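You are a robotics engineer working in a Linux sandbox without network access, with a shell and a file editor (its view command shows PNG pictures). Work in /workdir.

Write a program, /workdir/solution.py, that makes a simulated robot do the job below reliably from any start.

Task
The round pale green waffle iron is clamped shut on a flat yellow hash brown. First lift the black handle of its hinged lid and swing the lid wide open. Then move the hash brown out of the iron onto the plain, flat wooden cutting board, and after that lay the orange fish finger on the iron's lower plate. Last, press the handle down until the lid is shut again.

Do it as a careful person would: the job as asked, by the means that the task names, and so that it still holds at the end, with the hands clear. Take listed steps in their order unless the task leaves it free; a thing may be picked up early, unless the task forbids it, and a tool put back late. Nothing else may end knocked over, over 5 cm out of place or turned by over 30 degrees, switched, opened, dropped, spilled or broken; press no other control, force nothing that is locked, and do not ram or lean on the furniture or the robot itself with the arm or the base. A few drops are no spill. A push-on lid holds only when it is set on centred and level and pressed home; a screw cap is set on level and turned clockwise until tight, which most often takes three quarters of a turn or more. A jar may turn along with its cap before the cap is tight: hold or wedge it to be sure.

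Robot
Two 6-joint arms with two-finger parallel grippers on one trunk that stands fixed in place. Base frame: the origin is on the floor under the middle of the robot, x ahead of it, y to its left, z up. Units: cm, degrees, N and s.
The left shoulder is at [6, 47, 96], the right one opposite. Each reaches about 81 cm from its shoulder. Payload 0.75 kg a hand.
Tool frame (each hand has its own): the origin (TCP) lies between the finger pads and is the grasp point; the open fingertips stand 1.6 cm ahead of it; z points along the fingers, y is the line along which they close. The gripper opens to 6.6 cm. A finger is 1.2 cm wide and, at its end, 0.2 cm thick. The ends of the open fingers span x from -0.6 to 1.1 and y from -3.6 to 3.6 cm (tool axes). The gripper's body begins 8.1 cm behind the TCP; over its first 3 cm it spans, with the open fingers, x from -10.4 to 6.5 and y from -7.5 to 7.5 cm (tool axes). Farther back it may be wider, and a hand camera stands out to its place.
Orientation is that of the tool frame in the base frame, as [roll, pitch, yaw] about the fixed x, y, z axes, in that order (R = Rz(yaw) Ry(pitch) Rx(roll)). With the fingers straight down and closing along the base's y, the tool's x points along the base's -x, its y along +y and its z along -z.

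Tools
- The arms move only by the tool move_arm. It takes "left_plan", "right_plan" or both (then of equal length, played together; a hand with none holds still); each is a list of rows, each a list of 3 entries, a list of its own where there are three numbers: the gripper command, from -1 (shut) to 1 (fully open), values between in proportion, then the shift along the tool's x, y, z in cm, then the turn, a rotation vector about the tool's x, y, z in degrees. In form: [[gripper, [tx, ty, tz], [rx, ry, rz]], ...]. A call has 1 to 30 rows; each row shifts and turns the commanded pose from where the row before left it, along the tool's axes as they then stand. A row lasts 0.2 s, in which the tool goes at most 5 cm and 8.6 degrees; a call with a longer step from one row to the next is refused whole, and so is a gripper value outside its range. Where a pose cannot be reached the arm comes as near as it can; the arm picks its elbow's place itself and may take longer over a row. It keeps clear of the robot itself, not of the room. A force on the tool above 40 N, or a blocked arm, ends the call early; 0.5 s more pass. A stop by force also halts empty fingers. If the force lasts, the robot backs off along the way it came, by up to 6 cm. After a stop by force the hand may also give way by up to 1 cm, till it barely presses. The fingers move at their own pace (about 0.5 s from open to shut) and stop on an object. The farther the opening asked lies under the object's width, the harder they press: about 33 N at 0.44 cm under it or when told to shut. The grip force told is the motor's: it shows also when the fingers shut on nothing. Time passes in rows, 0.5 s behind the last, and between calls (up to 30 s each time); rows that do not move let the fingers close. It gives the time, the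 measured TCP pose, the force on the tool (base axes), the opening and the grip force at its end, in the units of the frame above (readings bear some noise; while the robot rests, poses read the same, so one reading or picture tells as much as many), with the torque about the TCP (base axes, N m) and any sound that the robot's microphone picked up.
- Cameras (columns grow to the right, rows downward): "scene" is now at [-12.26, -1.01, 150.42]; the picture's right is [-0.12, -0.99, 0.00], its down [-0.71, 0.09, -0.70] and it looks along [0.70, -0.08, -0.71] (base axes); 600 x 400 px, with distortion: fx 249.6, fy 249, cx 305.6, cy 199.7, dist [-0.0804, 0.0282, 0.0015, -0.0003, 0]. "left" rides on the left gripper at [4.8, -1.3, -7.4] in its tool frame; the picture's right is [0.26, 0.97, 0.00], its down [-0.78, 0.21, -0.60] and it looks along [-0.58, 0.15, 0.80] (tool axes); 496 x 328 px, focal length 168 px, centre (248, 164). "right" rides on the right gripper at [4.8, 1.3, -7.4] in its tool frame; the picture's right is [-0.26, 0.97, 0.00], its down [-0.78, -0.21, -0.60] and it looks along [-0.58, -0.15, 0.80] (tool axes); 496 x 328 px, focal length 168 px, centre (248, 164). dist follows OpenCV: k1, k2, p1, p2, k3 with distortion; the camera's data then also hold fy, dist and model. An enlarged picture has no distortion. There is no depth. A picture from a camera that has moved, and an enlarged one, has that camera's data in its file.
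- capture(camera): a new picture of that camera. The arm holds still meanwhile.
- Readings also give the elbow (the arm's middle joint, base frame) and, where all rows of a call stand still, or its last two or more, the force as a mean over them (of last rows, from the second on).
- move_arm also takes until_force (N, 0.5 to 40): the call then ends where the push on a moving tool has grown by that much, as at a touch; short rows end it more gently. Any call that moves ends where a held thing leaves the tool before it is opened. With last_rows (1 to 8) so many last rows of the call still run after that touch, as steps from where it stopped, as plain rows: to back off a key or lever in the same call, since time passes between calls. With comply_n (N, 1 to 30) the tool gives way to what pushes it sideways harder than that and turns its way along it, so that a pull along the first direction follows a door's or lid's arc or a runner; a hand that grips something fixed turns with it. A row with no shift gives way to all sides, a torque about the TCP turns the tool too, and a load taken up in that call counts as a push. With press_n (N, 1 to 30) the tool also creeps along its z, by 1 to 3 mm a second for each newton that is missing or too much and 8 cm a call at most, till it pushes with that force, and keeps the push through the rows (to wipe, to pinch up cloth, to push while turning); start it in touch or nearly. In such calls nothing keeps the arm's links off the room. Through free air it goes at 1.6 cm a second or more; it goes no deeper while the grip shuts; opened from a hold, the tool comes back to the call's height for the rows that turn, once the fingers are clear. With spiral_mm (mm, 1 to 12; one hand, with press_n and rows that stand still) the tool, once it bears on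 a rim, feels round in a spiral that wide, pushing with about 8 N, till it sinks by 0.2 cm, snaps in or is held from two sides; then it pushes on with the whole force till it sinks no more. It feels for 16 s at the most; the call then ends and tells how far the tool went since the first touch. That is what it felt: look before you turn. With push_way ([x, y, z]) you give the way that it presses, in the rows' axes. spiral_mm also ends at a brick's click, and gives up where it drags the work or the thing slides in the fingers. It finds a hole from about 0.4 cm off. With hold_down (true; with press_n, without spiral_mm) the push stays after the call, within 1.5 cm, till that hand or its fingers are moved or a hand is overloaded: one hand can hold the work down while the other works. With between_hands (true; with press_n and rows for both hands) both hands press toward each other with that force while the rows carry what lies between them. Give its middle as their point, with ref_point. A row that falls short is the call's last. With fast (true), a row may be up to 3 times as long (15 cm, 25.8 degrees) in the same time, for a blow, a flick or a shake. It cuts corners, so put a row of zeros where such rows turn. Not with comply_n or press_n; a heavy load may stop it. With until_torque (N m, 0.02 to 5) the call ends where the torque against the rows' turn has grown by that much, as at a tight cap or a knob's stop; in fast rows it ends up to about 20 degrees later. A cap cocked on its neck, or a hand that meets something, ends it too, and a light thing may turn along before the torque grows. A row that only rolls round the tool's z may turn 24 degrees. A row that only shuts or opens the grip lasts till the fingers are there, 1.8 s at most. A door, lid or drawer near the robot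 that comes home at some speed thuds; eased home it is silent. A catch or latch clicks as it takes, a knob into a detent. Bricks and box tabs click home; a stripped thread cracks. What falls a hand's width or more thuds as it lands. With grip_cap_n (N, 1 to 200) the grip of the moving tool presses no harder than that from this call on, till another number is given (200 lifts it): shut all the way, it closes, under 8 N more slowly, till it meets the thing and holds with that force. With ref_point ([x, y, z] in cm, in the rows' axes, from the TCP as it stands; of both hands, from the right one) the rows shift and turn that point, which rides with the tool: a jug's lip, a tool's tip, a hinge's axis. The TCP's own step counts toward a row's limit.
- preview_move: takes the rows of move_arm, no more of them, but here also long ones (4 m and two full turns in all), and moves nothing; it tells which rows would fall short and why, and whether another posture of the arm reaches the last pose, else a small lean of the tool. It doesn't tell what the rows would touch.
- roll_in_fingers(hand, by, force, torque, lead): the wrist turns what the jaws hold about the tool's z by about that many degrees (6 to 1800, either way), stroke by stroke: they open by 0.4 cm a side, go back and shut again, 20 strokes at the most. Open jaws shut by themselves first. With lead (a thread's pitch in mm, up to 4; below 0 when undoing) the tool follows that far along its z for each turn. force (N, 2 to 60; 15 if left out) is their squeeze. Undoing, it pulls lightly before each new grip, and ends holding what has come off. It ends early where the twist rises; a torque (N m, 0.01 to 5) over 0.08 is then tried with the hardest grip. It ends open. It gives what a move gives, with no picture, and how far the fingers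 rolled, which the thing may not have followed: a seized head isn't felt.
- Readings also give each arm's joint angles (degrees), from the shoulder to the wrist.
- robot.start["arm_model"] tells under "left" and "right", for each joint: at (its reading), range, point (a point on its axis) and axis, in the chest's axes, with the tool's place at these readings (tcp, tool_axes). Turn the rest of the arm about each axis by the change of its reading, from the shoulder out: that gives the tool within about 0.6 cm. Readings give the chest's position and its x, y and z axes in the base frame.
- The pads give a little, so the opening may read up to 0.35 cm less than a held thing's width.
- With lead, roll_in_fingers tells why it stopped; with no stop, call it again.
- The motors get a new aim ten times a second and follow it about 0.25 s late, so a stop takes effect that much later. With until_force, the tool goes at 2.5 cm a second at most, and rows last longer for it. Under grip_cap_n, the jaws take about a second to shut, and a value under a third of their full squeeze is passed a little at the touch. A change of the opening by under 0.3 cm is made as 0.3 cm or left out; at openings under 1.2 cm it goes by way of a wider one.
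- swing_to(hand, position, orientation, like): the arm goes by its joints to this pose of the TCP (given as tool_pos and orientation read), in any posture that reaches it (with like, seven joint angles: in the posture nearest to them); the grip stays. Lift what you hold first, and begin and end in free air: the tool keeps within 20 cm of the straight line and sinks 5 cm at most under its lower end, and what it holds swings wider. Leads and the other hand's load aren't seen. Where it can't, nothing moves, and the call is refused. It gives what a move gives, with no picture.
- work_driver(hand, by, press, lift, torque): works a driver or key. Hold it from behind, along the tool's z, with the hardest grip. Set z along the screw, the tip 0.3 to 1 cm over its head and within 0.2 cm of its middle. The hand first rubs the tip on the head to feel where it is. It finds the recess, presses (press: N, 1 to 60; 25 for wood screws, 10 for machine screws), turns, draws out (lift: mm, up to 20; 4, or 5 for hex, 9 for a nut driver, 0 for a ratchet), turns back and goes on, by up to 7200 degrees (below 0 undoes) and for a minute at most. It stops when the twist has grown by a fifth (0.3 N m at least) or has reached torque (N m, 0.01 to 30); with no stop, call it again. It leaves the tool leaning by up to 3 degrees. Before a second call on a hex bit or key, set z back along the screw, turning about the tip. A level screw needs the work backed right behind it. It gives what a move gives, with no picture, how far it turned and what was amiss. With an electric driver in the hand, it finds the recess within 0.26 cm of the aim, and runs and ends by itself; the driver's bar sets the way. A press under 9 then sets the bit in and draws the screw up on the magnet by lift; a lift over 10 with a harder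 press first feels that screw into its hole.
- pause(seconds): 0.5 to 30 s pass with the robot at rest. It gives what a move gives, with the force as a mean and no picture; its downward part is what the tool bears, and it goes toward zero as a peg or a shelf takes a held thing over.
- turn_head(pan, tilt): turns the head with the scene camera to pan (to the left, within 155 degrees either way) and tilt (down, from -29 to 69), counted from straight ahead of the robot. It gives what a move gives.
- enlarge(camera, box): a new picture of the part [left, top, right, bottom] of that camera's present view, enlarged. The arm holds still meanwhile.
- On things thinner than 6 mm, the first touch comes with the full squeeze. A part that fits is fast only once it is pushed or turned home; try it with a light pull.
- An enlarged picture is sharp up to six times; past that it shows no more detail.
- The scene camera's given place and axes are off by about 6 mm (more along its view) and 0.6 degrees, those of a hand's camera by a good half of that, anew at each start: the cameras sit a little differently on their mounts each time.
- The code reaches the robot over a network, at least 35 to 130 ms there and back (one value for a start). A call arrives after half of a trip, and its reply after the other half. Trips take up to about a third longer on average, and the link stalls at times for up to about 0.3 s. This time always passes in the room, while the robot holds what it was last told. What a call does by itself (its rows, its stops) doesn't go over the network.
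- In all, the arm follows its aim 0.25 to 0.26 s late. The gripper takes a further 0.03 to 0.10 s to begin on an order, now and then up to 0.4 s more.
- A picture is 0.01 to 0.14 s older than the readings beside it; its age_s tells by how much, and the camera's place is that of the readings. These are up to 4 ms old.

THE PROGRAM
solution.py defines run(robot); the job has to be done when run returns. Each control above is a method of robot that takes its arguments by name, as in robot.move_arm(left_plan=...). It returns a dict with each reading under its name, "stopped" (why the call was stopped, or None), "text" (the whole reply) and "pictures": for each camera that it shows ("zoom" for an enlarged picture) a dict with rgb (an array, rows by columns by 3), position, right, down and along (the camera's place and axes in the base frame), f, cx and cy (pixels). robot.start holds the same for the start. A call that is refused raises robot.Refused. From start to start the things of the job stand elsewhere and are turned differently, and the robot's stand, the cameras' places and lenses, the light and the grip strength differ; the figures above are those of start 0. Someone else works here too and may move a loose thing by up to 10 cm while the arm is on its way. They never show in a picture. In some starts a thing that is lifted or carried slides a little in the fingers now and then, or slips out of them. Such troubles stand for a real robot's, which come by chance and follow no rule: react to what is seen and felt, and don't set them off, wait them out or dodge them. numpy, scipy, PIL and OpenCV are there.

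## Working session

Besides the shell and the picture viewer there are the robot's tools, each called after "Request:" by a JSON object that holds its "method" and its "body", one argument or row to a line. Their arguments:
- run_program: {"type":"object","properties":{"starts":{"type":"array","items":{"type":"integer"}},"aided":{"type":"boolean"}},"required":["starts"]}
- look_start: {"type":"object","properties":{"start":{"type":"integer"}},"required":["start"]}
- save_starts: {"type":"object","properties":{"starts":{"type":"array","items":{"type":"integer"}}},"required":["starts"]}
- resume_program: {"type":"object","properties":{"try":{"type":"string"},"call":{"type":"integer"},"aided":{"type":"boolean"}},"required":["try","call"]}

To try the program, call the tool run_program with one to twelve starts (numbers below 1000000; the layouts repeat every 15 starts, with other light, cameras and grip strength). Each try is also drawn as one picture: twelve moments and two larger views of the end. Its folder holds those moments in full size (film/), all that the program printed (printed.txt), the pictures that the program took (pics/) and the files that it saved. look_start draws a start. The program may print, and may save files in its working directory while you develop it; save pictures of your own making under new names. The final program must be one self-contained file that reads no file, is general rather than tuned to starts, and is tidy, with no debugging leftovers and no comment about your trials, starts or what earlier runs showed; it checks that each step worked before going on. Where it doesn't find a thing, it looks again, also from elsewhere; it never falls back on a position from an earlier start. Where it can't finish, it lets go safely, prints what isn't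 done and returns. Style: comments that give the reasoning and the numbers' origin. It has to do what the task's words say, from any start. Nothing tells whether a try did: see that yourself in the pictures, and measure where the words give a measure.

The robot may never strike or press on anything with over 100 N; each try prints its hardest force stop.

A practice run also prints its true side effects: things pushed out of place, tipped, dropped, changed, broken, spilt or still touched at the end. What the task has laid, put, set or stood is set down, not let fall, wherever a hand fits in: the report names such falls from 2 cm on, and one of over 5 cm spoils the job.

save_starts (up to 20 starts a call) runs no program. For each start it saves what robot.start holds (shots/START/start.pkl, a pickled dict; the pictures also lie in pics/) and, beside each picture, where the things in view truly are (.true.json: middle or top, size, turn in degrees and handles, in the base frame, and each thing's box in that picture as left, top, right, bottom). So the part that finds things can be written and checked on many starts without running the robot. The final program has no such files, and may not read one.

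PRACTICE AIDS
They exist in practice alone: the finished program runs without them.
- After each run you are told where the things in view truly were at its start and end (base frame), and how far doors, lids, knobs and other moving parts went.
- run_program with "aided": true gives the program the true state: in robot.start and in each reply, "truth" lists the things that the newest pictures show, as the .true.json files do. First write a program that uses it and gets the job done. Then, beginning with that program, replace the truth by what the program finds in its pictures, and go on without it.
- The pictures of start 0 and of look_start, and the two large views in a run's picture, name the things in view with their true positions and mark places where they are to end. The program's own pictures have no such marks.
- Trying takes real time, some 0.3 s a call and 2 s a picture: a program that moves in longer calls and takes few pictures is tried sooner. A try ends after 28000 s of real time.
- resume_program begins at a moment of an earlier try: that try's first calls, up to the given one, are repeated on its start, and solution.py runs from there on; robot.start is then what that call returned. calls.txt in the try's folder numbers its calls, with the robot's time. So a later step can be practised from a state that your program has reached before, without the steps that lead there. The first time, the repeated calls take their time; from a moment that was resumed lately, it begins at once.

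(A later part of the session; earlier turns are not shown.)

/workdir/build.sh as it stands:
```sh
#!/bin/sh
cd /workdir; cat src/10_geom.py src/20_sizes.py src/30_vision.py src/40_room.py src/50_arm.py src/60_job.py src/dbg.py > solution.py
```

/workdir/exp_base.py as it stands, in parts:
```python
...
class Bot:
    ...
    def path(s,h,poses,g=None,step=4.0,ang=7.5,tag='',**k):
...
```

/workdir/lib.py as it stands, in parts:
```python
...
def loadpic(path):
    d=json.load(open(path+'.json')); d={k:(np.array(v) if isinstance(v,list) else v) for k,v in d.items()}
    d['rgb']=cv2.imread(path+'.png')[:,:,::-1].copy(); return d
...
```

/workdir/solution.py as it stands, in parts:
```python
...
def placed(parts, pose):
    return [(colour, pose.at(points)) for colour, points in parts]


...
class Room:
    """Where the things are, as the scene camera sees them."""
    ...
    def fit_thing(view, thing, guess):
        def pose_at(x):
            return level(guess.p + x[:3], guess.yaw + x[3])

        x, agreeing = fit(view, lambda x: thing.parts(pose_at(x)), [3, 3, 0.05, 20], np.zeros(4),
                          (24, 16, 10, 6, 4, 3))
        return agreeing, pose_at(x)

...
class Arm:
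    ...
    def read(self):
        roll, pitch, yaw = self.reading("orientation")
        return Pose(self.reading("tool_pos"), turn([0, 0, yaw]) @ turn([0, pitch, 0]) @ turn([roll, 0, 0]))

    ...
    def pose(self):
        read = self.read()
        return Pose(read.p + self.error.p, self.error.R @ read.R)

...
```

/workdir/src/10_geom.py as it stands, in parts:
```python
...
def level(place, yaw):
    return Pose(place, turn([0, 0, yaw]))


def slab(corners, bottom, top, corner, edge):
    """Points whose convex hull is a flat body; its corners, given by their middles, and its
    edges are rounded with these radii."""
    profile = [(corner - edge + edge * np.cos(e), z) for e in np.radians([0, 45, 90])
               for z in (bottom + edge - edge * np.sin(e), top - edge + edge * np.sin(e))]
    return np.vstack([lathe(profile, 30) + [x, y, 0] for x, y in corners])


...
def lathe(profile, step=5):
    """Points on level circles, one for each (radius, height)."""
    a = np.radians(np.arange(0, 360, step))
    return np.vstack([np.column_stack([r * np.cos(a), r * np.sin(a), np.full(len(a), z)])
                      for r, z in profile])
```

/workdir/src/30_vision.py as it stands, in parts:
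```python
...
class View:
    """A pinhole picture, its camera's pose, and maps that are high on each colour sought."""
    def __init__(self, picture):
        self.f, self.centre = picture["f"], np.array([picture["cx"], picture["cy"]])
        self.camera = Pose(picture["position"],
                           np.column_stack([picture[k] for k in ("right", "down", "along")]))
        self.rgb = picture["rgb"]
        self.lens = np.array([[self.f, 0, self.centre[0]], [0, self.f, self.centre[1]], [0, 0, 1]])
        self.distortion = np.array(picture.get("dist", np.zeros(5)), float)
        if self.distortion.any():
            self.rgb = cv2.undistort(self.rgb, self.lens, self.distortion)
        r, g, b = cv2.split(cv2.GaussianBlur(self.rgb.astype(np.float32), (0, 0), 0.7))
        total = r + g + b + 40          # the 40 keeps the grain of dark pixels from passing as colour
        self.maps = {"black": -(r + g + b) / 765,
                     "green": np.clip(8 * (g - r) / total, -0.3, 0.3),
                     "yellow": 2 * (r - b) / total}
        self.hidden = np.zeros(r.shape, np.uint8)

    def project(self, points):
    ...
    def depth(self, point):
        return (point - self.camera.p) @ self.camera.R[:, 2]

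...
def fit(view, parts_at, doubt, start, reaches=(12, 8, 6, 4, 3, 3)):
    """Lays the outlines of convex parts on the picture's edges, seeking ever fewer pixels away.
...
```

```bash
cd /workdir && cat src/50_arm.py src/dbg.py
```

```text
# ---------------------------------------------------------------- one arm

class Arm:
    """Moves one hand to poses in the room, allowing for joint friction and for misread poses."""

    def __init__(self, robot, side):
        self.robot, self.side, self.reply = robot, side, robot.start
        model, chest = robot.start["arm_model"][side], np.array(robot.start["chest position"])
        self.zero, self.limits = np.array(model["at"]), np.array(model["range"])
        self.points, self.axes = np.array(model["point"]) + chest, np.array(model["axis"])
        self.tool = Pose(model["tcp"] + chest, turn(turn_vector(np.array(model["tool_axes"]).T)))
        self.shoulder = self.points[1]
        self.command = self.home = self.read()
        self.grip, self.out = 1.0, False
        self.way = np.zeros(7)          # the way each joint last turned: +1 or -1
        self.bias = np.zeros(7)         # what the joints rest off their command beyond lag()
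        self.error = Pose(np.zeros(3), np.eye(3))    # true pose against the reading
        self.mount = self.home.inverse() @ View(robot.start["pictures"][side]).camera

    def reading(self, name):
        return self.reply[f"{self.side}_{name}"]

    def read(self):
        roll, pitch, yaw = self.reading("orientation")
        return Pose(self.reading("tool_pos"), turn([0, 0, yaw]) @ turn([0, pitch, 0]) @ turn([roll, 0, 0]))

    @property
    def pose(self):
        read = self.read()
        return Pose(read.p + self.error.p, self.error.R @ read.R)

    def as_read(self, pose):
        return Pose(pose.p - self.error.p, self.error.R.T @ pose.R)

    def correct(self, true):
        read = self.read()
        self.error = Pose(true.p - read.p, true.R @ read.R.T)

    def forward(self, joints):
        """The tool's pose at these joint angles, and its change per degree of each."""
        link, axes, points = Pose(np.zeros(3), np.eye(3)), [], []
        for point, axis, angle in zip(self.points, self.axes, joints - self.zero):
            axes.append(link.R @ axis)
            points.append(link.at(point))
            R = turn(axis * angle)
            link = link @ Pose(point - R @ point, R)
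        tool = link @ self.tool
        return tool, np.hstack([np.radians(np.cross(axes, tool.p - points)), axes]).T

    def joints_for(self, pose, near=None):
        """Joint angles for a pose as read, or None where this posture does not reach it."""
        joints = np.array(self.reading("joint angles") if near is None else near, float)
        for _ in range(40):
            tool, slopes = self.forward(joints)
            miss = np.r_[pose.p - tool.p, turn_vector(pose.R @ tool.R.T)]
            if np.abs(miss).max() < 0.005:
                return joints
            step = np.linalg.solve(slopes.T @ slopes + 1e-5 * np.eye(7), slopes.T @ miss)
            joints = np.clip(joints + step / max(1, np.abs(step).max() / 15), *self.limits.T)
        return None

    def lag(self, pose, way):
        """Degrees that the joints rest off their command; the shoulder's grows with the reach."""
        shoulder = 0.02 * np.linalg.norm((pose.p - self.shoulder)[:2])
        return (np.array([0, shoulder, 0, 0.1, 0, 0.3, 0])
                - way * np.array([0.17, 0.88 * shoulder, 0, 0.45, 0.2, 0.2, 0.17]))

    def send(self, commands, **options):
        """Plays command poses as rows."""
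        rows = []
        for target in commands:
            for step in self.command.toward(target, 4.9, 8.4):      # a row's limits
                row = self.command.inverse() @ step
                rows.append([self.grip, row.p.tolist(), turn_vector(row.R).tolist()])
                self.command = step
        for first in range(0, len(rows), 30):
            self.reply = self.robot.move_arm(**{f"{self.side}_plan": rows[first:first + 30]}, **options)
            if self.reply["stopped"] or "out of reach" in self.reply["text"]:
                self.command = self.read()
            if self.reply["stopped"]:
                raise Missed(f"the {self.side} arm stopped: {self.reply['stopped']}")

    def move(self, *poses, pace=2.5, free=True):
        """Goes through the poses, pace cm a row. Free moves touch nothing, so they teach the bias."""
        last = self.read()
        joints = farthest = self.joints_for(last)
        commands = []
        for target in map(self.as_read, poses):
            for last in last.toward(target, pace, 2.4 * pace):
                joints = self.joints_for(last, joints)
                if joints is None:
                    raise Missed(f"the {self.side} arm does not reach {np.round(target.p)}")
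                # A joint turns back only for 0.15 degrees or more: the swing through its dead
                # band would add more error than a smaller step removes.
                step = joints - farthest
                moves = (step * self.way > 0) | (np.abs(step) > 0.15)
                self.way = np.where(moves, np.sign(step), self.way)
                farthest = np.where(moves, joints, farthest)
                commands.append(self.forward(farthest - self.lag(last, self.way) - self.bias)[0])
        self.out = True
        self.send(commands)
        if free:
            self.bias += self.joints_for(self.read(), joints) - farthest

    def settle(self, pose, within=0.25):
        for _ in range(3):
            if np.linalg.norm(self.pose.p - pose.p) > within:
                self.move(pose, pace=1.0)

    def withdraw(self):
        """Eases off what the fingers touch, backs out along them and goes home."""
        if self.out:
            free = self.pose.raised(0.7)
            self.move(free, free.backed(7), pace=1.2, free=False)
            self.move(free.backed(9).raised(4), self.home, pace=3.5)
            self.out = False

    def set_opening(self, cm, force=200):
        self.grip = float(np.clip(2 * cm / FULL_OPENING - 1, -1, 1))
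        self.send([self.command] * 3, grip_cap_n=force)
        return self.reading("grip_width")

    def ease(self, pose):
        """How well the arm reaches a pose: 1 is ample, 0 barely. With the elbow bent by under 36
        degrees friction reads as a force stop, and a straight wrist cannot swing sideways."""
        joints = self.joints_for(pose, self.zero)
        return -1.0 if joints is None else min((joints[3] - 36) / 16, (abs(joints[5]) - 4) / 12)

    def look(self):
        view = View(self.robot.capture(camera=self.side)["pictures"][self.side])
        view.camera = self.mount
        for side in (1, -1):
            view.hidden |= view.silhouette(finger(self.reading("grip_width"), side, FINGER[:4], 0.3))
        view.camera = self.pose @ self.mount
        return view

    def calibrate_camera(self):
        """Finds the camera's true place on the hand from the open fingertips in its first picture."""
        view = View(self.robot.start["pictures"][self.side])
        view.camera = self.mount
        tips = [("black", finger(FULL_OPENING, side, FINGER[:2])) for side in (1, -1)]
        for side in (1, -1):
            view.hidden |= view.silhouette(finger(FULL_OPENING, side, FINGER[1:3]), 3)
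        x, agreeing = fit(view, lambda x: placed(tips, self.mount @ nudged(self.mount, x).inverse()),
                          [0.25] * 6, np.zeros(6), (18, 14, 10, 7, 5, 3, 3))
        DBG(view, placed(tips, self.mount @ nudged(self.mount, x).inverse()), f"cal {np.round(x, 2)} {agreeing:.2f}")
        if agreeing > 0.7:
            self.mount = nudged(self.mount, x)

    def sight(self, view, parts, enough=0.65):
        """Corrects the hand's pose by its view of parts whose places in the room are known.
        False if they are not there: a hand is misread by 3 cm and 8 degrees at the very most."""
        pose = self.pose
        x, agreeing = fit(view, lambda x: placed(parts, pose @ nudged(pose, x).inverse()),
                          [1, 1, 1, 3, 3, 3], np.r_[-best_shift(view, parts, 30), 0, 0, 0])
        DBG(view, placed(parts, pose @ nudged(pose, x).inverse()), f"sight {self.side} {np.round(x, 2)} {agreeing:.2f}")
        if agreeing < enough or np.linalg.norm(x[:3]) > 3 or np.linalg.norm(x[3:]) > 8:
            return False
        self.correct(nudged(pose, x))
        view.camera = self.pose @ self.mount
        return True




import pickle
np.set_printoptions(precision=2, suppress=True, linewidth=200)
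_N=[0]
def DBG(view, parts, text):
    if text.startswith('cal'): return
    _N[0]+=1
    im=view.rgb[:,:,::-1].copy(); im[view.hidden>0]=im[view.hidden>0]*0.7+np.array([60,0,0])
    for k,b in parts: cv2.polylines(im,[(view.hull(b)*16).astype(np.int32)],True,(0,0,255),1,cv2.LINE_AA,4)
    cv2.putText(im,text[-50:],(3,im.shape[0]-6),0,0.45,(0,255,255),1)
    cv2.imwrite(f'dbg{_N[0]:02d}.png',im); print(f'  dbg{_N[0]:02d}',text)
def DBGPLAN(best,food):
    sc,(arm,grip,width,release)=best; g=food.pose@grip
    print(f'  plan {food.name} {arm.side} score {sc:.2f} heading {heading_of(g.R[:,2]):.0f} -> {heading_of(release.R[:,2]):.0f} lean {np.degrees(np.arccos(-g.R[2,2])):.0f} pad {grip.at(PAD)} width {width:.2f}')
def TRUTH(r,name,key='centre'):
    return next((t for t in r.get('truth',[]) if t['name']==name and key in t),None)
def STATE(r):
    l,i=TRUTH(r,'waffle iron lid'),TRUTH(r,'waffle iron'); out=''
    if l: out+=f" lid {l['now']}"
    if i: out+=f" iron {i['centre']} {i['yaw']} t{i['tilt']}"
    for n in ('hash brown','fish finger'):
        t=TRUTH(r,n)
        if t: out+=f" {n[0]} {t['centre']} {t.get('yaw')} t{t.get('tilt')}"
    return out
_send=Arm.send
def send(self,commands,**o):
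    try: _send(self,commands,**o)
    finally:
        r=self.reply; q=self.reading('joint angles')
        extra=[l[:150] for l in r['text'].split('\n') if any(w in l for w in ('reach','sound','click','thud','hear'))]
        print(f"{r['t']:.1f} {self.side[0]} p{self.pose.p} c-r{self.command.p-self.read().p} F{np.linalg.norm(self.reading('wrist_force')):.0f} w{self.reading('grip_width')}/{self.reading('grip_force')} q {q[3]:.0f} {q[4]:.0f} {q[5]:.0f}{STATE(r)}",r['stopped'] or '',*extra)
Arm.send=send
```

```bash
cd /workdir && cat src/60_job.py
```

```text
# ---------------------------------------------------------------- the job

WIDE_OPEN = 98.0        # degrees; the lid's stop is at 100, and pushing on it would rock the iron
FOOD_GRIP = 4.5         # N; soft food dents from 7 N on, and the first touch overshoots a little


def at_handle(iron, angle, side):
    """The hand round the handle at a lid angle, coming from the iron's left (+1) or right (-1).
    It leans down at first, to keep its body off the counter, and ends turned toward its shoulder."""
    lid, share = lid_at(angle), np.clip(angle / 100, 0, 1)
    z = attitude(-side * (75 - 20 * share ** 2), 70 + 18 * share)[:, 2]
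    x = -side * np.cross(lid.R[:, 2], z)
    x /= np.linalg.norm(x)
    return iron @ Pose(lid.at([-9.0, side * 1.0, 8.2]), np.column_stack([x, np.cross(z, x), z]))


def on_panel(iron, side):
    """The shut fingers' tip on the top of the control panel, under the handle and off the switch."""
    R = attitude(-side * 66, 48) @ turn([0, 0, -side * 40])
    return iron @ Pose([-7.7, side * 2.2, PANEL[:, 2].max()] - R @ [0.6, 0, 1.6], R)


class Job:
    def __init__(self, robot):
        self.room = Room(robot)
        self.arms = {1: Arm(robot, "left"), -1: Arm(robot, "right")}
        for arm in self.arms.values():
            arm.calibrate_camera()

    def persist(self, reached, attempt, tries=5):
        """Looks, and tries again until a step is seen to be done."""
        while not reached():
            tries -= 1
            if tries < 0:
                raise Unfinished("it failed at every try")
            try:
                attempt()
            except Missed as miss:
                print(f"Trying again: {miss}")
            for arm in self.arms.values():
                arm.withdraw()

    def find(self, thing):
        room = self.room
        if not any(room.spot(thing, view, enlarged=True) for view in room.overviews()):
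            raise Unfinished(f"the {thing.name} is not to be seen")

    def sight_iron(self, arm, *poses):
        """Closes in on the iron, and makes sure at each pose that it is still there."""
        for pose in poses:
            arm.move(pose)
            if not arm.sight(arm.look(), self.room.iron_parts()):
                raise Missed("the iron is not where it was")

    # ---- the lid

    def lid_angle(self):
        self.room.find_iron()
        return self.room.lid

    def lifting_side(self):
        """The side whose arm follows the handle more easily while the other holds the base."""
        def ease(side):
            arc = [at_handle(self.room.iron, angle, side) for angle in (0, 50, WIDE_OPEN)]
            return min([self.arms[side].ease(pose) for pose in arc]
                       + [self.arms[-side].ease(on_panel(self.room.iron, -side))])

        return max(self.arms, key=ease)

    def near_handle(self, side):
        """Brings the fingers up beside the handle. They will only cage it, with 1.5 cm of play:
        a firm pinch would drag the light iron along with every error of the arm."""
        arm, cage = self.arms[side], at_handle(self.room.iron, self.room.lid, side)
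        arm.set_opening(3.2)
        self.sight_iron(arm, cage.backed(11).raised(4), cage.backed(4))
        arm.settle(cage.backed(4))
        return cage

    def swing(self, side, start, end):
        angles = np.linspace(start, end, int(abs(end - start) / 4) + 2)
        self.arms[side].move(*[at_handle(self.room.iron, angle, side) for angle in angles], pace=1.5, free=False)

    def open_lid(self):
        """The catch holds more than the iron weighs, so one hand holds the base down. The arms
        give about 1 cm for 4 N; both lean in by turns, the holder ahead, until the handle rises."""
        side = self.lifting_side()
        lifter, holder, press = self.arms[side], self.arms[-side], on_panel(self.room.iron, -side)
        cage = self.near_handle(side)
        holder.set_opening(0.0)
        self.sight_iron(holder, press.backed(9).raised(3), press.backed(2).raised(1))
        holder.settle(press.backed(2).raised(1))
        holder.move(press.raised(0.7), pace=0.8)
        holder.settle(press.raised(0.7))
        holder.move(press.raised(-2), pace=0.5, free=False)
        lifter.move(cage, pace=0.8)
        lifter.settle(cage)
        for angle in self.room.lid + np.arange(4, 33, 2):
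            if abs(holder.pose.p[2] - press.p[2]) > 0.8:
                break
            if lifter.pose.p[2] - cage.p[2] > 2.2 or self.room.lid > 10:
                holder.move(press.raised(-2), pace=0.5, free=False)
                self.swing(side, angle, WIDE_OPEN)
                lifter.withdraw()
                return
            holder.move(press.raised(-1.2 - 0.25 * angle), pace=0.5, free=False)
            lifter.move(at_handle(self.room.iron, angle, side), pace=0.5, free=False)
        lifter.move(cage, pace=0.8, free=False)
        raise Missed("the catch did not let go while the base was held down")

    def shut_lid(self):
        """Swings the lid down and presses the handle, 2 N more at each step, until the catch clicks."""
        side = self.lifting_side()
        arm, cage = self.arms[side], self.near_handle(side)
        arm.move(cage, pace=0.8)
        self.swing(side, self.room.lid, 0)
        shut = at_handle(self.room.iron, 0, side)
        for depth in np.arange(0.5, 7, 0.5):
            if "click" in arm.reply["text"] or arm.pose.p[2] < shut.p[2] - 1.2:
                break
            arm.move(shut.raised(-depth), pace=0.5, free=False)

    # ---- the food

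    def lies_on_board(self):
        room = self.room
        self.find(room.board)
        self.find(room.hash_brown)
        return room.over_board(room.hash_brown.pose.at(HASH_BROWN))

    def lies_on_plate(self):
        room = self.room
        room.find_iron()
        self.find(room.fish_finger)
        return all(map(room.in_well, room.fish_finger.pose.at(FISH_FINGER)))

    def way_in(self, grasp):
        """Two poses to look from, along the fingers, and one with their tips just over the food."""
        return [grasp.backed(11).raised(3), grasp.backed(5).raised(1.5), grasp.raised(2.2), grasp]

    def way_over(self, grasp, release):
        """Up until the food clears the iron's rim by 2 cm, across to look at the goal, and down."""
        def high(pose, least):
            return pose.raised(max(least, self.room.iron.p[2] + RIM + 3.8 - pose.p[2]))

        return [high(grasp, 3), high(release.backed(7), 1), release.raised(3), release]

    def plan(self, food, goal):
        """The arm and grip that take the food to the goal with most reach and room to spare.
        The hand must lean toward the far goal, so it already leans as much when it grips."""
        def spare(arm, poses, points):
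            ease = min(map(arm.ease, poses))
            if ease < -0.5:
                return ease
            way = [step for a, b in zip(poses, poses[1:]) for step in a.toward(b, 3, 10)]
            return min([ease] + [self.room.clearance(step.at(points)) / 0.8 for step in way])

        best = (-0.5, None)
        for arm, (middle, heading, width), back, lean in product(
                self.arms.values(), food.holds, (0, 180), range(25, 51, 5)):
            R = attitude(heading + back, lean)
            grip = Pose(np.r_[middle, 1.15] - R @ PAD, R)
            grasp, points = food.pose @ grip, hand_points(min(width + 1.6, FULL_OPENING))
            # An off-centre grip lets the food droop, and a steep lean brings the camera low.
            cost = 0.2 * np.linalg.norm(middle) + 0.002 * lean
            picking = min(spare(arm, self.way_in(grasp), points), 1.2) - cost
            for off in (0, 20, -20, 40, -40) if picking > best[0] else ():
                release = level(goal, heading_of(goal - arm.shoulder) + off - heading - back) @ grip
                score = min(picking, spare(arm, self.way_over(grasp, release), points) - cost)
                if score > best[0]:
                    best = (score, (arm, grip, width, release))
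        if best[1] is None:
            raise Unfinished(f"no hand has a way to carry the {food.name}")
        DBGPLAN(best, food)
        return best[1]

    def pick(self, arm, food, grip, width):
        room, opening = self.room, min(width + 1.6, FULL_OPENING)
        far, near, above, grasp = self.way_in(food.pose @ grip)
        arm.set_opening(opening)
        for pose in (far, near):
            arm.move(pose)
            view = arm.look()
            if room.in_well(food.pose.p):
                if not arm.sight(view, room.iron_parts()):
                    raise Missed("the iron is not where it was")
                view.hidden |= 1 - cv2.erode(view.silhouette(room.iron.at(WELL)), np.ones((5, 5)))
            if not arm.sight(view, food.parts()):
                raise Missed(f"the {food.name} is not where it was")
        arm.move(above, pace=1.2)
        arm.settle(above, 0.15)
        arm.move(grasp, pace=0.5, free=False)
        if abs(arm.set_opening(0.0, FOOD_GRIP) - width) > 0.6:
            arm.set_opening(opening)
            raise Missed(f"the fingers did not close on the {food.name}")

    def transfer(self, food, goal, landmarks):
        arm, grip, width, release = self.plan(food, goal)
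        grasp = food.pose @ grip
        lifted, look, above, _ = self.way_over(grasp, release)
        self.pick(arm, food, grip, width)
        try:
            arm.move(lifted, pace=1.2)
            arm.move(look, pace=2)
            view = arm.look()
            view.hidden |= view.silhouette((arm.pose @ grip.inverse()).at(food.points), 10)
            if not arm.sight(view, landmarks):
                arm.move(lifted, pace=2)
                arm.move(grasp, pace=1, free=False)
                raise Missed(f"the place for the {food.name} is not where it was")
            arm.move(above, pace=1.2)
            arm.settle(above)
            arm.move(release.raised(-0.15), pace=0.5, free=False)
        finally:
            arm.set_opening(min(width + 1.2, FULL_OPENING))

    def take_out_hash_brown(self):
        board = self.room.board
        self.transfer(self.room.hash_brown, board.pose.p + board.height * UP, board.parts())

    def lay_in_fish_finger(self):
        room = self.room
        self.transfer(room.fish_finger, room.iron.p + PLATE * UP, room.iron_parts())


def run(robot):
    job = Job(robot)
    steps = [("open the lid", lambda: job.lid_angle() > 88, job.open_lid),
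             ("move the hash brown onto the board", job.lies_on_board, job.take_out_hash_brown),
             ("lay the fish finger on the plate", job.lies_on_plate, job.lay_in_fish_finger),
             ("shut the lid", lambda: job.lid_angle() < 1.0, job.shut_lid)]
    for k, (_, reached, attempt) in enumerate(steps):
        try:
            job.persist(reached, attempt)
        except (Unfinished, Missed, robot.Refused) as trouble:
            print(f"Not done: {'; '.join(step[0] for step in steps[k:])} ({trouble})")
            return
    print("Done.")
```

```bash
cd /workdir && cat tmp/thb.py && cat lib.py && ls runs/012_start0 runs/012_start0/pics && cat runs/012_start0/printed.txt && tail -20 runs/012_start0/calls.txt | cut -c1-200
```

```text
import sys; sys.path.insert(0,'/workdir')
exec(open('solution.py').read())
from lib import loadpic
import glob
fs=sorted(glob.glob('runs/012_start0/pics/*zoom.png'))
room=Room(None); hb=room.hash_brown; ims=[]
for f,p in ((fs[3],[47.9,2.5,95.2]),(fs[-3],[47.9,2.5,95.2]),('runs/008_start9/pics/064_zoom.png',[52.3,-3,95.8])):
    v=View(loadpic(f[:-4])); ag,pose=room.fit_thing(v,hb,level(p,0)); print(f,ag,pose.p,pose.yaw)
    c=v.project(pose.p+UP)[0].astype(int); x0,y0=c-[120,100]
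    for m in (v.rgb[:,:,::-1],cv2.cvtColor(np.clip(v.maps['yellow']*400,0,255).astype(np.uint8),cv2.COLOR_GRAY2BGR)):
        im=cv2.resize(m[y0:y0+190,x0:x0+240],None,fx=2.5,fy=2.5,interpolation=cv2.INTER_CUBIC).copy()
        cv2.polylines(im,[(((v.hull(pose.at(HASH_BROWN))-[x0,y0]+.5)*2.5-.5)*16).astype(np.int32)],True,(0,0,255),1,cv2.LINE_AA,4); ims.append(im)
cv2.imwrite('tmp/m.png',np.vstack([np.hstack(ims[0::2]),np.hstack(ims[1::2])]))
import numpy as np, cv2, json, pickle
from scipy.spatial.transform import Rotation as Rot
from scipy.optimize import least_squares
np.set_printoptions(precision=2,suppress=True,linewidth=160)
def loadpic(path):
    d=json.load(open(path+'.json')); d={k:(np.array(v) if isinstance(v,list) else v) for k,v in d.items()}
    d['rgb']=cv2.imread(path+'.png')[:,:,::-1].copy(); return d
def camR(p): return np.column_stack([p['right'],p['down'],p['along']])
def proj(p,X,C=None,R=None):
    C=p['position'] if C is None else C; R=camR(p) if R is None else R
    c=(np.atleast_2d(X)-C)@R
    return np.column_stack([p['cx']+p['f']*c[:,0]/c[:,2],p['cy']+p['f']*c[:,1]/c[:,2]])
def ray(p,u,v): return camR(p)@np.array([(u-p['cx'])/p['f'],(v-p['cy'])/p['f'],1])
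def hit(p,u,v,z):
    d=ray(p,u,v); return p['position']+d*(z-p['position'][2])/d[2]
runs/012_start0:
calls.txt
dbg01.png
dbg02.png
dbg03.png
dbg04.png
dbg05.png
dbg06.png
dbg07.png
dbg08.png
dbg09.png
dbg10.png
dbg11.png
dbg12.png
dbg13.png
dbg14.png
dbg15.png
dbg16.png
dbg17.png
dbg18.png
dbg19.png
film
film.png
pics
printed.txt
solution.py

runs/012_start0/pics:
000_left.json
000_left.png
000_right.json
000_right.png
000_scene.json
000_scene.png
001_scene.json
001_scene.png
002_zoom.json
002_zoom.png
006_left.json
006_left.png
008_left.json
008_left.png
013_right.json
013_right.png
015_right.json
015_right.png
044_scene.json
044_scene.png
045_zoom.json
045_zoom.png
046_scene.json
046_scene.png
047_zoom.json
047_zoom.png
048_scene.json
048_scene.png
049_zoom.json
049_zoom.png
050_zoom.json
050_zoom.png
051_zoom.json
051_zoom.png
053_scene.json
053_scene.png
054_zoom.json
054_zoom.png
055_zoom.json
055_zoom.png
056_zoom.json
056_zoom.png
058_scene.json
058_scene.png
059_zoom.json
059_zoom.png
060_zoom.json
060_zoom.png
061_zoom.json
061_zoom.png
063_scene.json
063_scene.png
064_zoom.json
064_zoom.png
065_zoom.json
065_zoom.png
066_zoom.json
066_zoom.png
  dbg01 iron [47.93  2.57 90.53] -0.1 lid -0.2 a0.96 n1
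1.7 l p[ 30.06  47.06 115.84] c-r[0. 0. 0.] F2 w3.2/0.0 q 91 0 109 lid -0.0 f [44.1, -13.3, 91.8] 79.0 t0 
5.2 l p[ 36.24  13.78 106.53] c-r[-0.02 -0.18 -0.28] F6 w3.2/0.0 q 122 88 40 lid -0.0 iron [47.0, 2.0, 94.6] -90.0 t0 f [44.1, -13.3, 91.8] 79.0 t0 
  dbg02 sight left [ 0.89  0.63 -0.34 -0.49  0.83  1.01] 0.93
6.8 l p[ 38.12   7.19 100.05] c-r[ 0.1  -0.31  0.21] F12 w3.2/0.1 q 117 107 34 lid -0.0 iron [47.0, 2.0, 94.6] -90.0 t0 f [44.1, -13.3, 91.8] 79.0 t0 
  dbg03 sight left [ 0.18  0.32 -0.01 -1.03 -0.19  0.34] 0.90
7.7 l p[37.99  7.14 99.84] c-r[ 0.02 -0.24  0.26] F12 w3.2/0.0 q 116 104 34 lid -0.0 iron [47.0, 2.0, 94.6] -90.0 t0 f [44.1, -13.3, 91.8] 79.0 t0 
9.6 r p[ 30.07 -46.94 115.82] c-r[-0.01 -0.02  0.  ] F2 w0.0/25.4 q 91 0 109 lid -0.0 iron [47.0, 2.0, 94.6] -90.0 t0 f [44.1, -13.3, 91.8] 79.0 t0 
13.8 r p[ 37.49  -6.75 105.67] c-r[0.11 0.35 0.5 ] F17 w0.0/25.4 q 100 26 34 lid -0.0 iron [47.0, 2.0, 94.6] -90.0 t0 f [44.1, -13.3, 91.8] 79.0 t0 
  dbg04 sight right [ 0.61  0.65 -1.3  -2.44 -0.46 -0.26] 0.95
15.1 r p[39.73 -2.18 98.68] c-r[0.07 0.56 0.63] F16 w0.0/25.9 q 98 36 25 lid -0.0 iron [47.0, 2.0, 94.6] -90.0 t0 f [44.1, -13.3, 91.8] 79.0 t0 
  dbg05 sight right [-0.28 -0.04  0.2   0.3  -0.37  0.67] 0.93
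16.0 r p[39.55 -1.81 98.8 ] c-r[0.04 0.38 0.55] F18 w0.0/26.0 q 97 35 25 lid -0.0 iron [47.0, 2.0, 94.6] -90.0 t0 f [44.1, -13.3, 91.8] 79.0 t0 
17.1 r p[40.32 -0.55 97.26] c-r[0.05 0.4  0.58] F18 w0.0/26.2 q 95 38 24 lid -0.0 iron [47.0, 2.0, 94.6] -90.0 t0 f [44.1, -13.3, 91.8] 79.0 t0 
18.9 r p[40.28 -0.04 96.72] c-r[-0.24 -0.47 -2.32] F18 w0.0/25.7 q 97 45 20 lid -0.0 iron [47.0, 2.0, 94.6] -90.0 t0 f [44.1, -13.3, 91.8] 79.0 t0 
20.5 l p[38.85  3.62 98.55] c-r[ 0.12 -0.29  0.42] F12 w3.2/0.0 q 111 109 32 lid -0.0 iron [47.0, 2.0, 94.6] -90.0 t0 f [44.1, -13.3, 91.8] 79.0 t0 
22.1 r p[40.3  -0.07 96.71] c-r[-0.1  -0.68 -2.54] F15 w0.0/25.4 q 97 46 19 lid -0.0 iron [47.0, 2.0, 94.6] -90.0 t0 f [44.1, -13.3, 91.8] 79.0 t0 
23.5 l p[39.01  3.58 99.49] c-r[0.22 0.05 2.51] F9 w3.22/0.2 q 110 105 31 lid 0.0 iron [47.0, 2.0, 94.6] -90.0 t0 f [44.1, -13.3, 91.8] 79.0 t0 
25.3 r p[40.29 -0.02 96.7 ] c-r[-0.12 -0.7  -3.01] F21 w0.0/26.2 q 97 48 19 lid 0.0 iron [47.0, 2.0, 94.6] -90.0 t0 f [44.1, -13.3, 91.8] 79.0 t0 
26.4 l p[39.09  3.66 99.55] c-r[ 0.08 -0.06  3.1 ] F12 w3.3/3.3 q 109 103 31 lid 0.1 iron [47.0, 2.0, 94.6] -90.0 t0 f [44.1, -13.3, 91.8] 79.0 t0 
28.4 r p[40.25  0.11 96.69] c-r[ 0.08 -0.84 -3.43] F20 w0.0/26.0 q 98 49 18 lid 0.2 iron [47.0, 2.0, 94.6] -90.0 t0 f [44.1, -13.3, 91.8] 79.0 t0 
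29.6 l p[39.16  3.76 99.59] c-r[ 0.13 -0.15  3.71] F16 w3.34/3.9 q 109 102 31 lid 0.2 iron [47.0, 2.0, 94.6] -90.0 t0 f [44.1, -13.3, 91.8] 79.0 t0 
31.7 r p[40.25  0.17 96.66] c-r[ 0.08 -0.9  -3.9 ] F24 w0.0/25.6 q 98 52 18 lid 0.3 iron [47.0, 2.0, 94.6] -90.0 t0 f [44.1, -13.3, 91.8] 79.0 t0 
33.1 l p[39.29  3.8  99.68] c-r[ 0.1  -0.17  4.2 ] F16 w3.36/5.5 q 109 102 31 lid 0.6 iron [47.1, 2.0, 94.6] -90.0 t0 f [44.1, -13.3, 91.8] 79.0 t0 
35.5 r p[40.33  0.2  96.62] c-r[ 0.03 -0.94 -4.35] F25 w0.0/25.6 q 98 53 17 lid 1.1 iron [47.1, 2.0, 94.6] -90.0 t0 f [44.1, -13.3, 91.8] 79.0 t0 
37.1 l p[ 39.53   3.72 101.17] c-r[-0.03 -0.08  3.28] F11 w3.28/2.2 q 108 101 31 lid 5.8 iron [47.1, 2.0, 94.6] -90.0 t0 f [44.1, -13.3, 91.8] 79.0 t0 
38.6 r p[40.37 -0.08 96.71] c-r[ 0.11 -0.35 -1.76] F14 w0.0/25.6 q 97 45 19 lid 6.2 iron [47.1, 2.0, 94.6] -90.0 t0 f [44.1, -13.3, 91.8] 79.0 t0 
49.0 l p[ 58.61   3.15 114.34] c-r[0.48 0.55 0.66] F17 w3.22/0.7 q 68 96 24 lid 98.1 iron [47.1, 2.0, 94.6] -90.0 t0 f [44.1, -13.3, 91.8] 79.0 t0 
51.0 l p[ 54.78   8.91 115.4 ] c-r[-0.67  0.57  2.09] F17 w3.2/0.1 q 86 105 28 lid 98.2 iron [47.1, 2.0, 94.6] -90.0 t0 f [44.1, -13.3, 91.8] 79.0 t0 
55.5 l p[ 30.13  47.15 115.99] c-r[-0.3   0.2   0.04] F13 w3.2/0.0 q 91 -2 110 lid 98.3 iron [47.1, 2.0, 94.6] -90.0 t0 f [44.1, -13.3, 91.8] 79.0 t0 
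57.7 r p[ 38.1   -4.85 101.87] c-r[-0.2  -0.46  1.42] F16 w0.0/26.1 q 104 40 24 lid 98.3 iron [47.1, 2.0, 94.6] -90.0 t0 f [44.1, -13.3, 91.8] 79.0 t0 
61.3 r p[ 29.95 -46.49 115.88] c-r[ 0.18 -0.25  0.2 ] F17 w0.0/25.9 q 88 4 112 lid 98.3 f [44.1, -13.3, 91.8] 79.0 t0 
  dbg06 iron [48.14  2.58 90.38] -0.5 lid 97.5 a0.98 n26
  dbg07 cutting board [44.75 23.55 90.67] 0.1 a1.00
  dbg08 hash brown [47.49  2.26 95.2 ] -122.3 a0.59
  dbg09 hash brown [81.96 15.05 90.37] -28.7 a0.17
  dbg10 hash brown [ 45.38 -13.63  90.38] 110.4 a0.31
  dbg11 hash brown [46.9   2.71 95.19] -122.3 a0.53
  dbg12 hash brown [80.95 14.68 90.38] 89.5 a0.31
  dbg13 hash brown [68.45 16.7  90.38] 43.3 a0.11
  dbg14 hash brown [47.82  1.95 95.2 ] -122.2 a0.58
  dbg15 hash brown [ 46.03 -12.38  90.38] -133.4 a0.32
  dbg16 hash brown [ 66.84 -74.76  90.38] -130.4 a0.18
  dbg17 hash brown [47.48  2.39 95.2 ] -122.4 a0.62
  dbg18 hash brown [81.26 15.56 90.37] 91.9 a0.23
  dbg19 hash brown [39.07 59.83 90.38] 0.0 a0.00
Not done: move the hash brown onto the board; lay the fish finger on the plate; shut the lid (the hash brown is not to be seen)
38 64.2 s enlarge
39 64.4 s capture
40 64.5 s enlarge
41 64.8 s enlarge
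42 65.0 s enlarge
43 66.5 s turn_head
44 66.6 s capture
45 66.7 s enlarge
46 66.9 s enlarge
47 67.1 s enlarge
48 68.8 s turn_head
49 68.9 s capture
50 69.0 s enlarge
51 69.2 s enlarge
52 69.4 s enlarge
53 70.8 s turn_head
54 70.9 s capture
55 71.0 s enlarge
56 71.2 s enlarge
57 71.4 s enlarge
```

```bash
cd /workdir && cat tmp/tplan.py && ls runs && cat shots/0/pics/*scene*.true.json | head -80
```

```text
import sys,time,json,pickle,glob; sys.path.insert(0,'/workdir')
exec(open('solution.py').read())
class R_: pass
rb=R_(); rb.start=pickle.load(open('shots/0/start.pkl','rb')); job=Job(rb); room=job.room
for s in range(15):
    T=json.load(open(f'shots/{s}/pics/000_scene.true.json'))['things']; g=lambda n:next(t for t in T if t['name']==n and 'centre' in t)
    room.iron=level(np.array(g('waffle iron lid')['pivot'])-HINGE,0); room.lid=98
    room.board.pose=level(list(g('small wooden board')['centre'][:2])+[91],0)
    room.hash_brown.pose=room.iron@level([0.1,0,PLATE],0)
    room.fish_finger.pose=level(list(g('fish finger')['centre'][:2])+[91],g('fish finger')['yaw'])
    print(s,job.lifting_side(),g('fish finger')['centre'],g('fish finger')['yaw']); t0=time.time()
    for food,goal in ((room.hash_brown,room.board.pose.p+1.2*UP),(room.fish_finger,room.iron.p+PLATE*UP))[0 if s in (0,1,9) else 1:]:
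        try: job.plan(food,goal)
        except Unfinished as e: print(e)
    print('   time',round(time.time()-t0,1))
002_start0
003_start0
004_start0
005_start0
005_start3
005_start5
005_start8
006_start0
006_start9
007_start0
008_start1
008_start2
008_start9
009_start10
009_start12
009_start13
009_start3
009_start4
009_start6
009_start7
009_start8
010_start13
010_start3
010_start4
010_start7
010_start8
011_start0
011_start1
012_start0
{"time_s": 0.0, "things": [{"name": "waffle iron lid", "centre": [46.8, 2.0, 99.5], "handles": [[38.2, 2.0, 99.2]], "moves": "turns", "axis": [0.0, 1.0, 0.0], "pivot": [54.8, 2.0, 98.4], "now": -0.0, "shut_open": [0.0, 100.0], "box": [250, 165, 294, 205]}, {"name": "small wooden board", "top": [44.0, 23.0, 92.2], "size": [19.0, 12.0], "yaw": 0.0}, {"name": "fish finger", "centre": [44.1, -13.3, 91.8], "size": [8.5, 2.6, 1.6], "yaw": 79.0, "tilt": 0, "foot_top_z": [91.0, 92.6], "box": [307, 195, 333, 204]}, {"name": "small wooden board", "centre": [44.0, 23.0, 91.6], "size": [20.0, 13.0, 1.2], "yaw": 0.0, "tilt": 0, "foot_top_z": [91.0, 92.2], "box": [182, 187, 232, 237]}, {"name": "juice glass", "centre": [63.0, 59.0, 95.3], "size": [7.0, 6.8, 8.5], "yaw": -90.0, "tilt": 0, "foot_top_z": [91.0, 99.5], "box": [98, 157, 130, 187]}]}
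```

```bash
cd /workdir && python3 tmp/thb.py && python3 mont.py tmp/m2.png 3 1800 runs/012_start0/pics/045_zoom.png runs/012_start0/pics/047_zoom.png runs/012_start0/pics/049_zoom.png; cat mont.py
```

```text
runs/012_start0/pics/049_zoom.png 0.42105263157894735 [48.15  2.63 95.32] 0.3663090104038027
runs/012_start0/pics/064_zoom.png 0.4260355029585799 [48.15  2.76 95.32] 0.23295464067544747
runs/008_start9/pics/064_zoom.png 0.6615384615384615 [51.22 -2.86 95.87] -0.7492045183378226
import sys,cv2,numpy as np
def mont(files,out,cols=3,w=600,rot=False):
    ims=[]
    for f in files:
        im=cv2.imread(f)
        if rot and ('right' in f or 'left' in f): im=im[::-1,::-1].copy()
        im=cv2.resize(im,(w,int(w*2/3)),interpolation=cv2.INTER_CUBIC if im.shape[1]<w else cv2.INTER_AREA)
        cv2.putText(im,'/'.join(f.split('/')[-3:]).replace('/pics','').replace('.png',''),(5,18),0,0.55,(0,0,255),2)
        ims.append(im)
    while len(ims)%cols: ims.append(np.zeros_like(ims[0]))
    cv2.imwrite(out,np.vstack([np.hstack(ims[i:i+cols]) for i in range(0,len(ims),cols)]))
if __name__=='__main__':
    mont(sys.argv[4:],sys.argv[1],int(sys.argv[2]),int(sys.argv[3]))
```

View /workdir/runs/012_start0/pics/045_zoom.png

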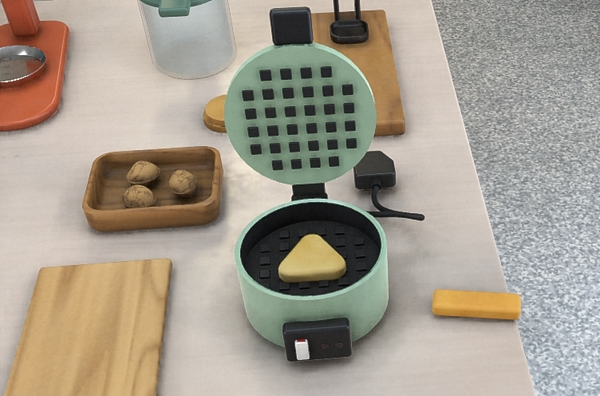

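View /workdir/runs/012_start0/pics/049_zoom.png

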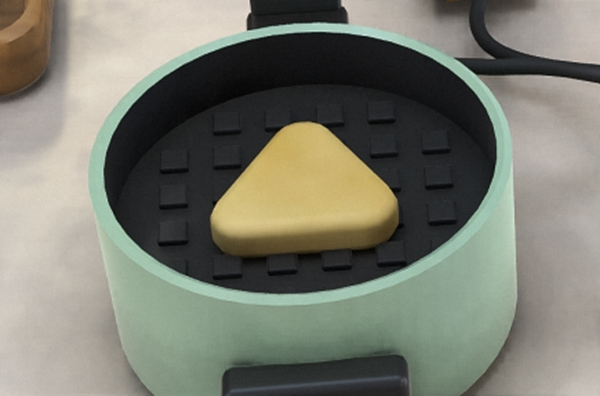

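```bash
cd /workdir && python3 - <<'E'
import re
p='src/30_vision.py'; s=open(p).read()
s=s.replace('''        total = r + g + b + 40          # the 40 keeps the grain of dark pixels from passing as colour
        self.maps = {"black": -(r + g + b) / 765,
                     "green": np.clip(8 * (g - r) / total, -0.3, 0.3),
                     "yellow": 2 * (r - b) / total}
''','''        total = r + g + b + 40          # the 40 keeps the grain of dark pixels from passing as colour
        around = cv2.dilate(total, np.ones((7, 7)))     # even across an edge, so it does not shift it
        self.maps = {"black": -(r + g + b) / 765,
                     "green": np.clip(8 * (g - r) / total, -0.3, 0.3),
                     "yellow": 2 * (r - b) / around}
''')
open(p,'w').write(s)
p='src/10_geom.py'; s=open(p).read(); s=s.replace("lathe(profile, 30)","lathe(profile, 15)"); open(p,'w').write(s)
E
./build.sh
cat > tmp/thb2.py <<'E'
import sys; sys.path.insert(0,'/workdir')
exec(open('solution.py').read())
from lib import loadpic
import glob
# free-shape fit of the hash brown in several zooms
for f,p in (('runs/012_start0/pics/049_zoom',[47.9,2.5,95.2]),('runs/012_start0/pics/054_zoom',[47.4,2.5,95.2]),('runs/012_start0/pics/059_zoom',[47.9,2.2,95.2]),('runs/012_start0/pics/064_zoom',[47.9,2.5,95.2]),('runs/008_start9/pics/064_zoom',[52.3,-3,95.8])):
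    v=View(loadpic(f))
    room=Room(None); ag,pose=room.fit_thing(v,room.hash_brown,level(p,0)); 
    def parts(x):
        tri=np.array([[1.6+x[4],0],[-1.6-x[4],2+x[5]],[-1.6-x[4],-2-x[5]]])
        return placed([('yellow',slab(tri,0,1.6+x[7],1.1+x[6],0.5+x[8]))],level(pose.p+x[:3],pose.yaw+x[3]))
    x,a2=fit(v,parts,[3,3,0.01,20,1,1,1,0.01,0.01],np.zeros(9),(10,6,4,3,3))
    print(f,round(ag,2),pose.p,round(pose.yaw,1),'free',x[4:],round(a2,2), 'px/cm',round(v.f/v.depth(pose.p),1))
E
python3 tmp/thb2.py; python3 tmp/thb.py
```

```text
runs/012_start0/pics/049_zoom 0.92 [48.28  2.58 95.21] -0.3 free [-0.04 -0.06  0.04 -0.    0.  ] 0.91 px/cm 29.4
runs/012_start0/pics/054_zoom 0.94 [47.71  3.04 95.18] -0.5 free [-0.05 -0.07  0.04 -0.    0.  ] 0.91 px/cm 28.9
runs/012_start0/pics/059_zoom 0.9 [48.58  2.26 95.25] -0.0 free [-0.03 -0.05  0.04 -0.    0.  ] 0.9 px/cm 28.6
runs/012_start0/pics/064_zoom 0.91 [48.28  2.7  95.21] -0.4 free [-0.03 -0.05  0.03 -0.    0.  ] 0.89 px/cm 29.2
runs/008_start9/pics/064_zoom 0.88 [51.42 -2.92 95.74] -0.6 free [-0.07 -0.07  0.03 -0.    0.  ] 0.92 px/cm 22.3
runs/012_start0/pics/049_zoom.png 0.9181286549707602 [48.28  2.58 95.21] -0.2868506592759794
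runs/012_start0/pics/064_zoom.png 0.9053254437869822 [48.28  2.7  95.21] -0.4105029863949599
runs/008_start9/pics/064_zoom.png 0.8769230769230769 [51.42 -2.92 95.74] -0.5831202899459396
```

View /workdir/tmp/m.png

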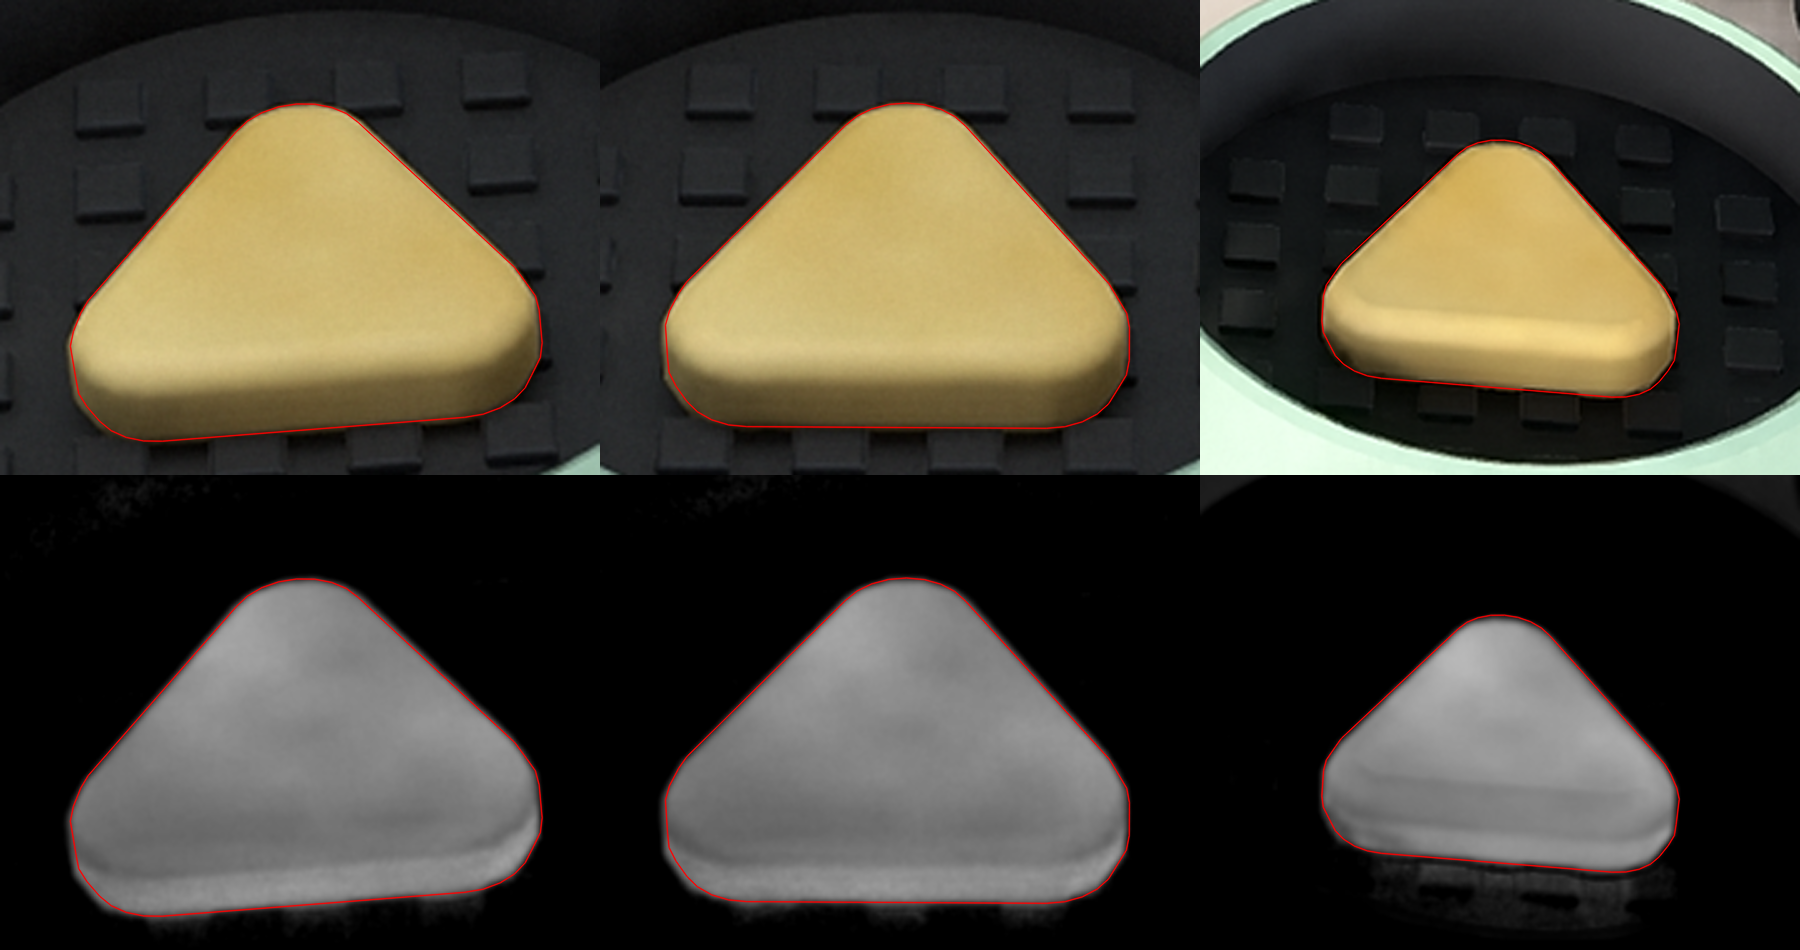

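```bash
cd /workdir && python3 - <<'E'
p='src/60_job.py'; s=open(p).read()
s=s.replace('''pace=1.5, free=False)

    def open_lid''','''pace=1.5, free=False)
        self.room.lid = end

    def open_lid''')
open(p,'w').write(s)
E
./build.sh
```

```text
(no output)
```

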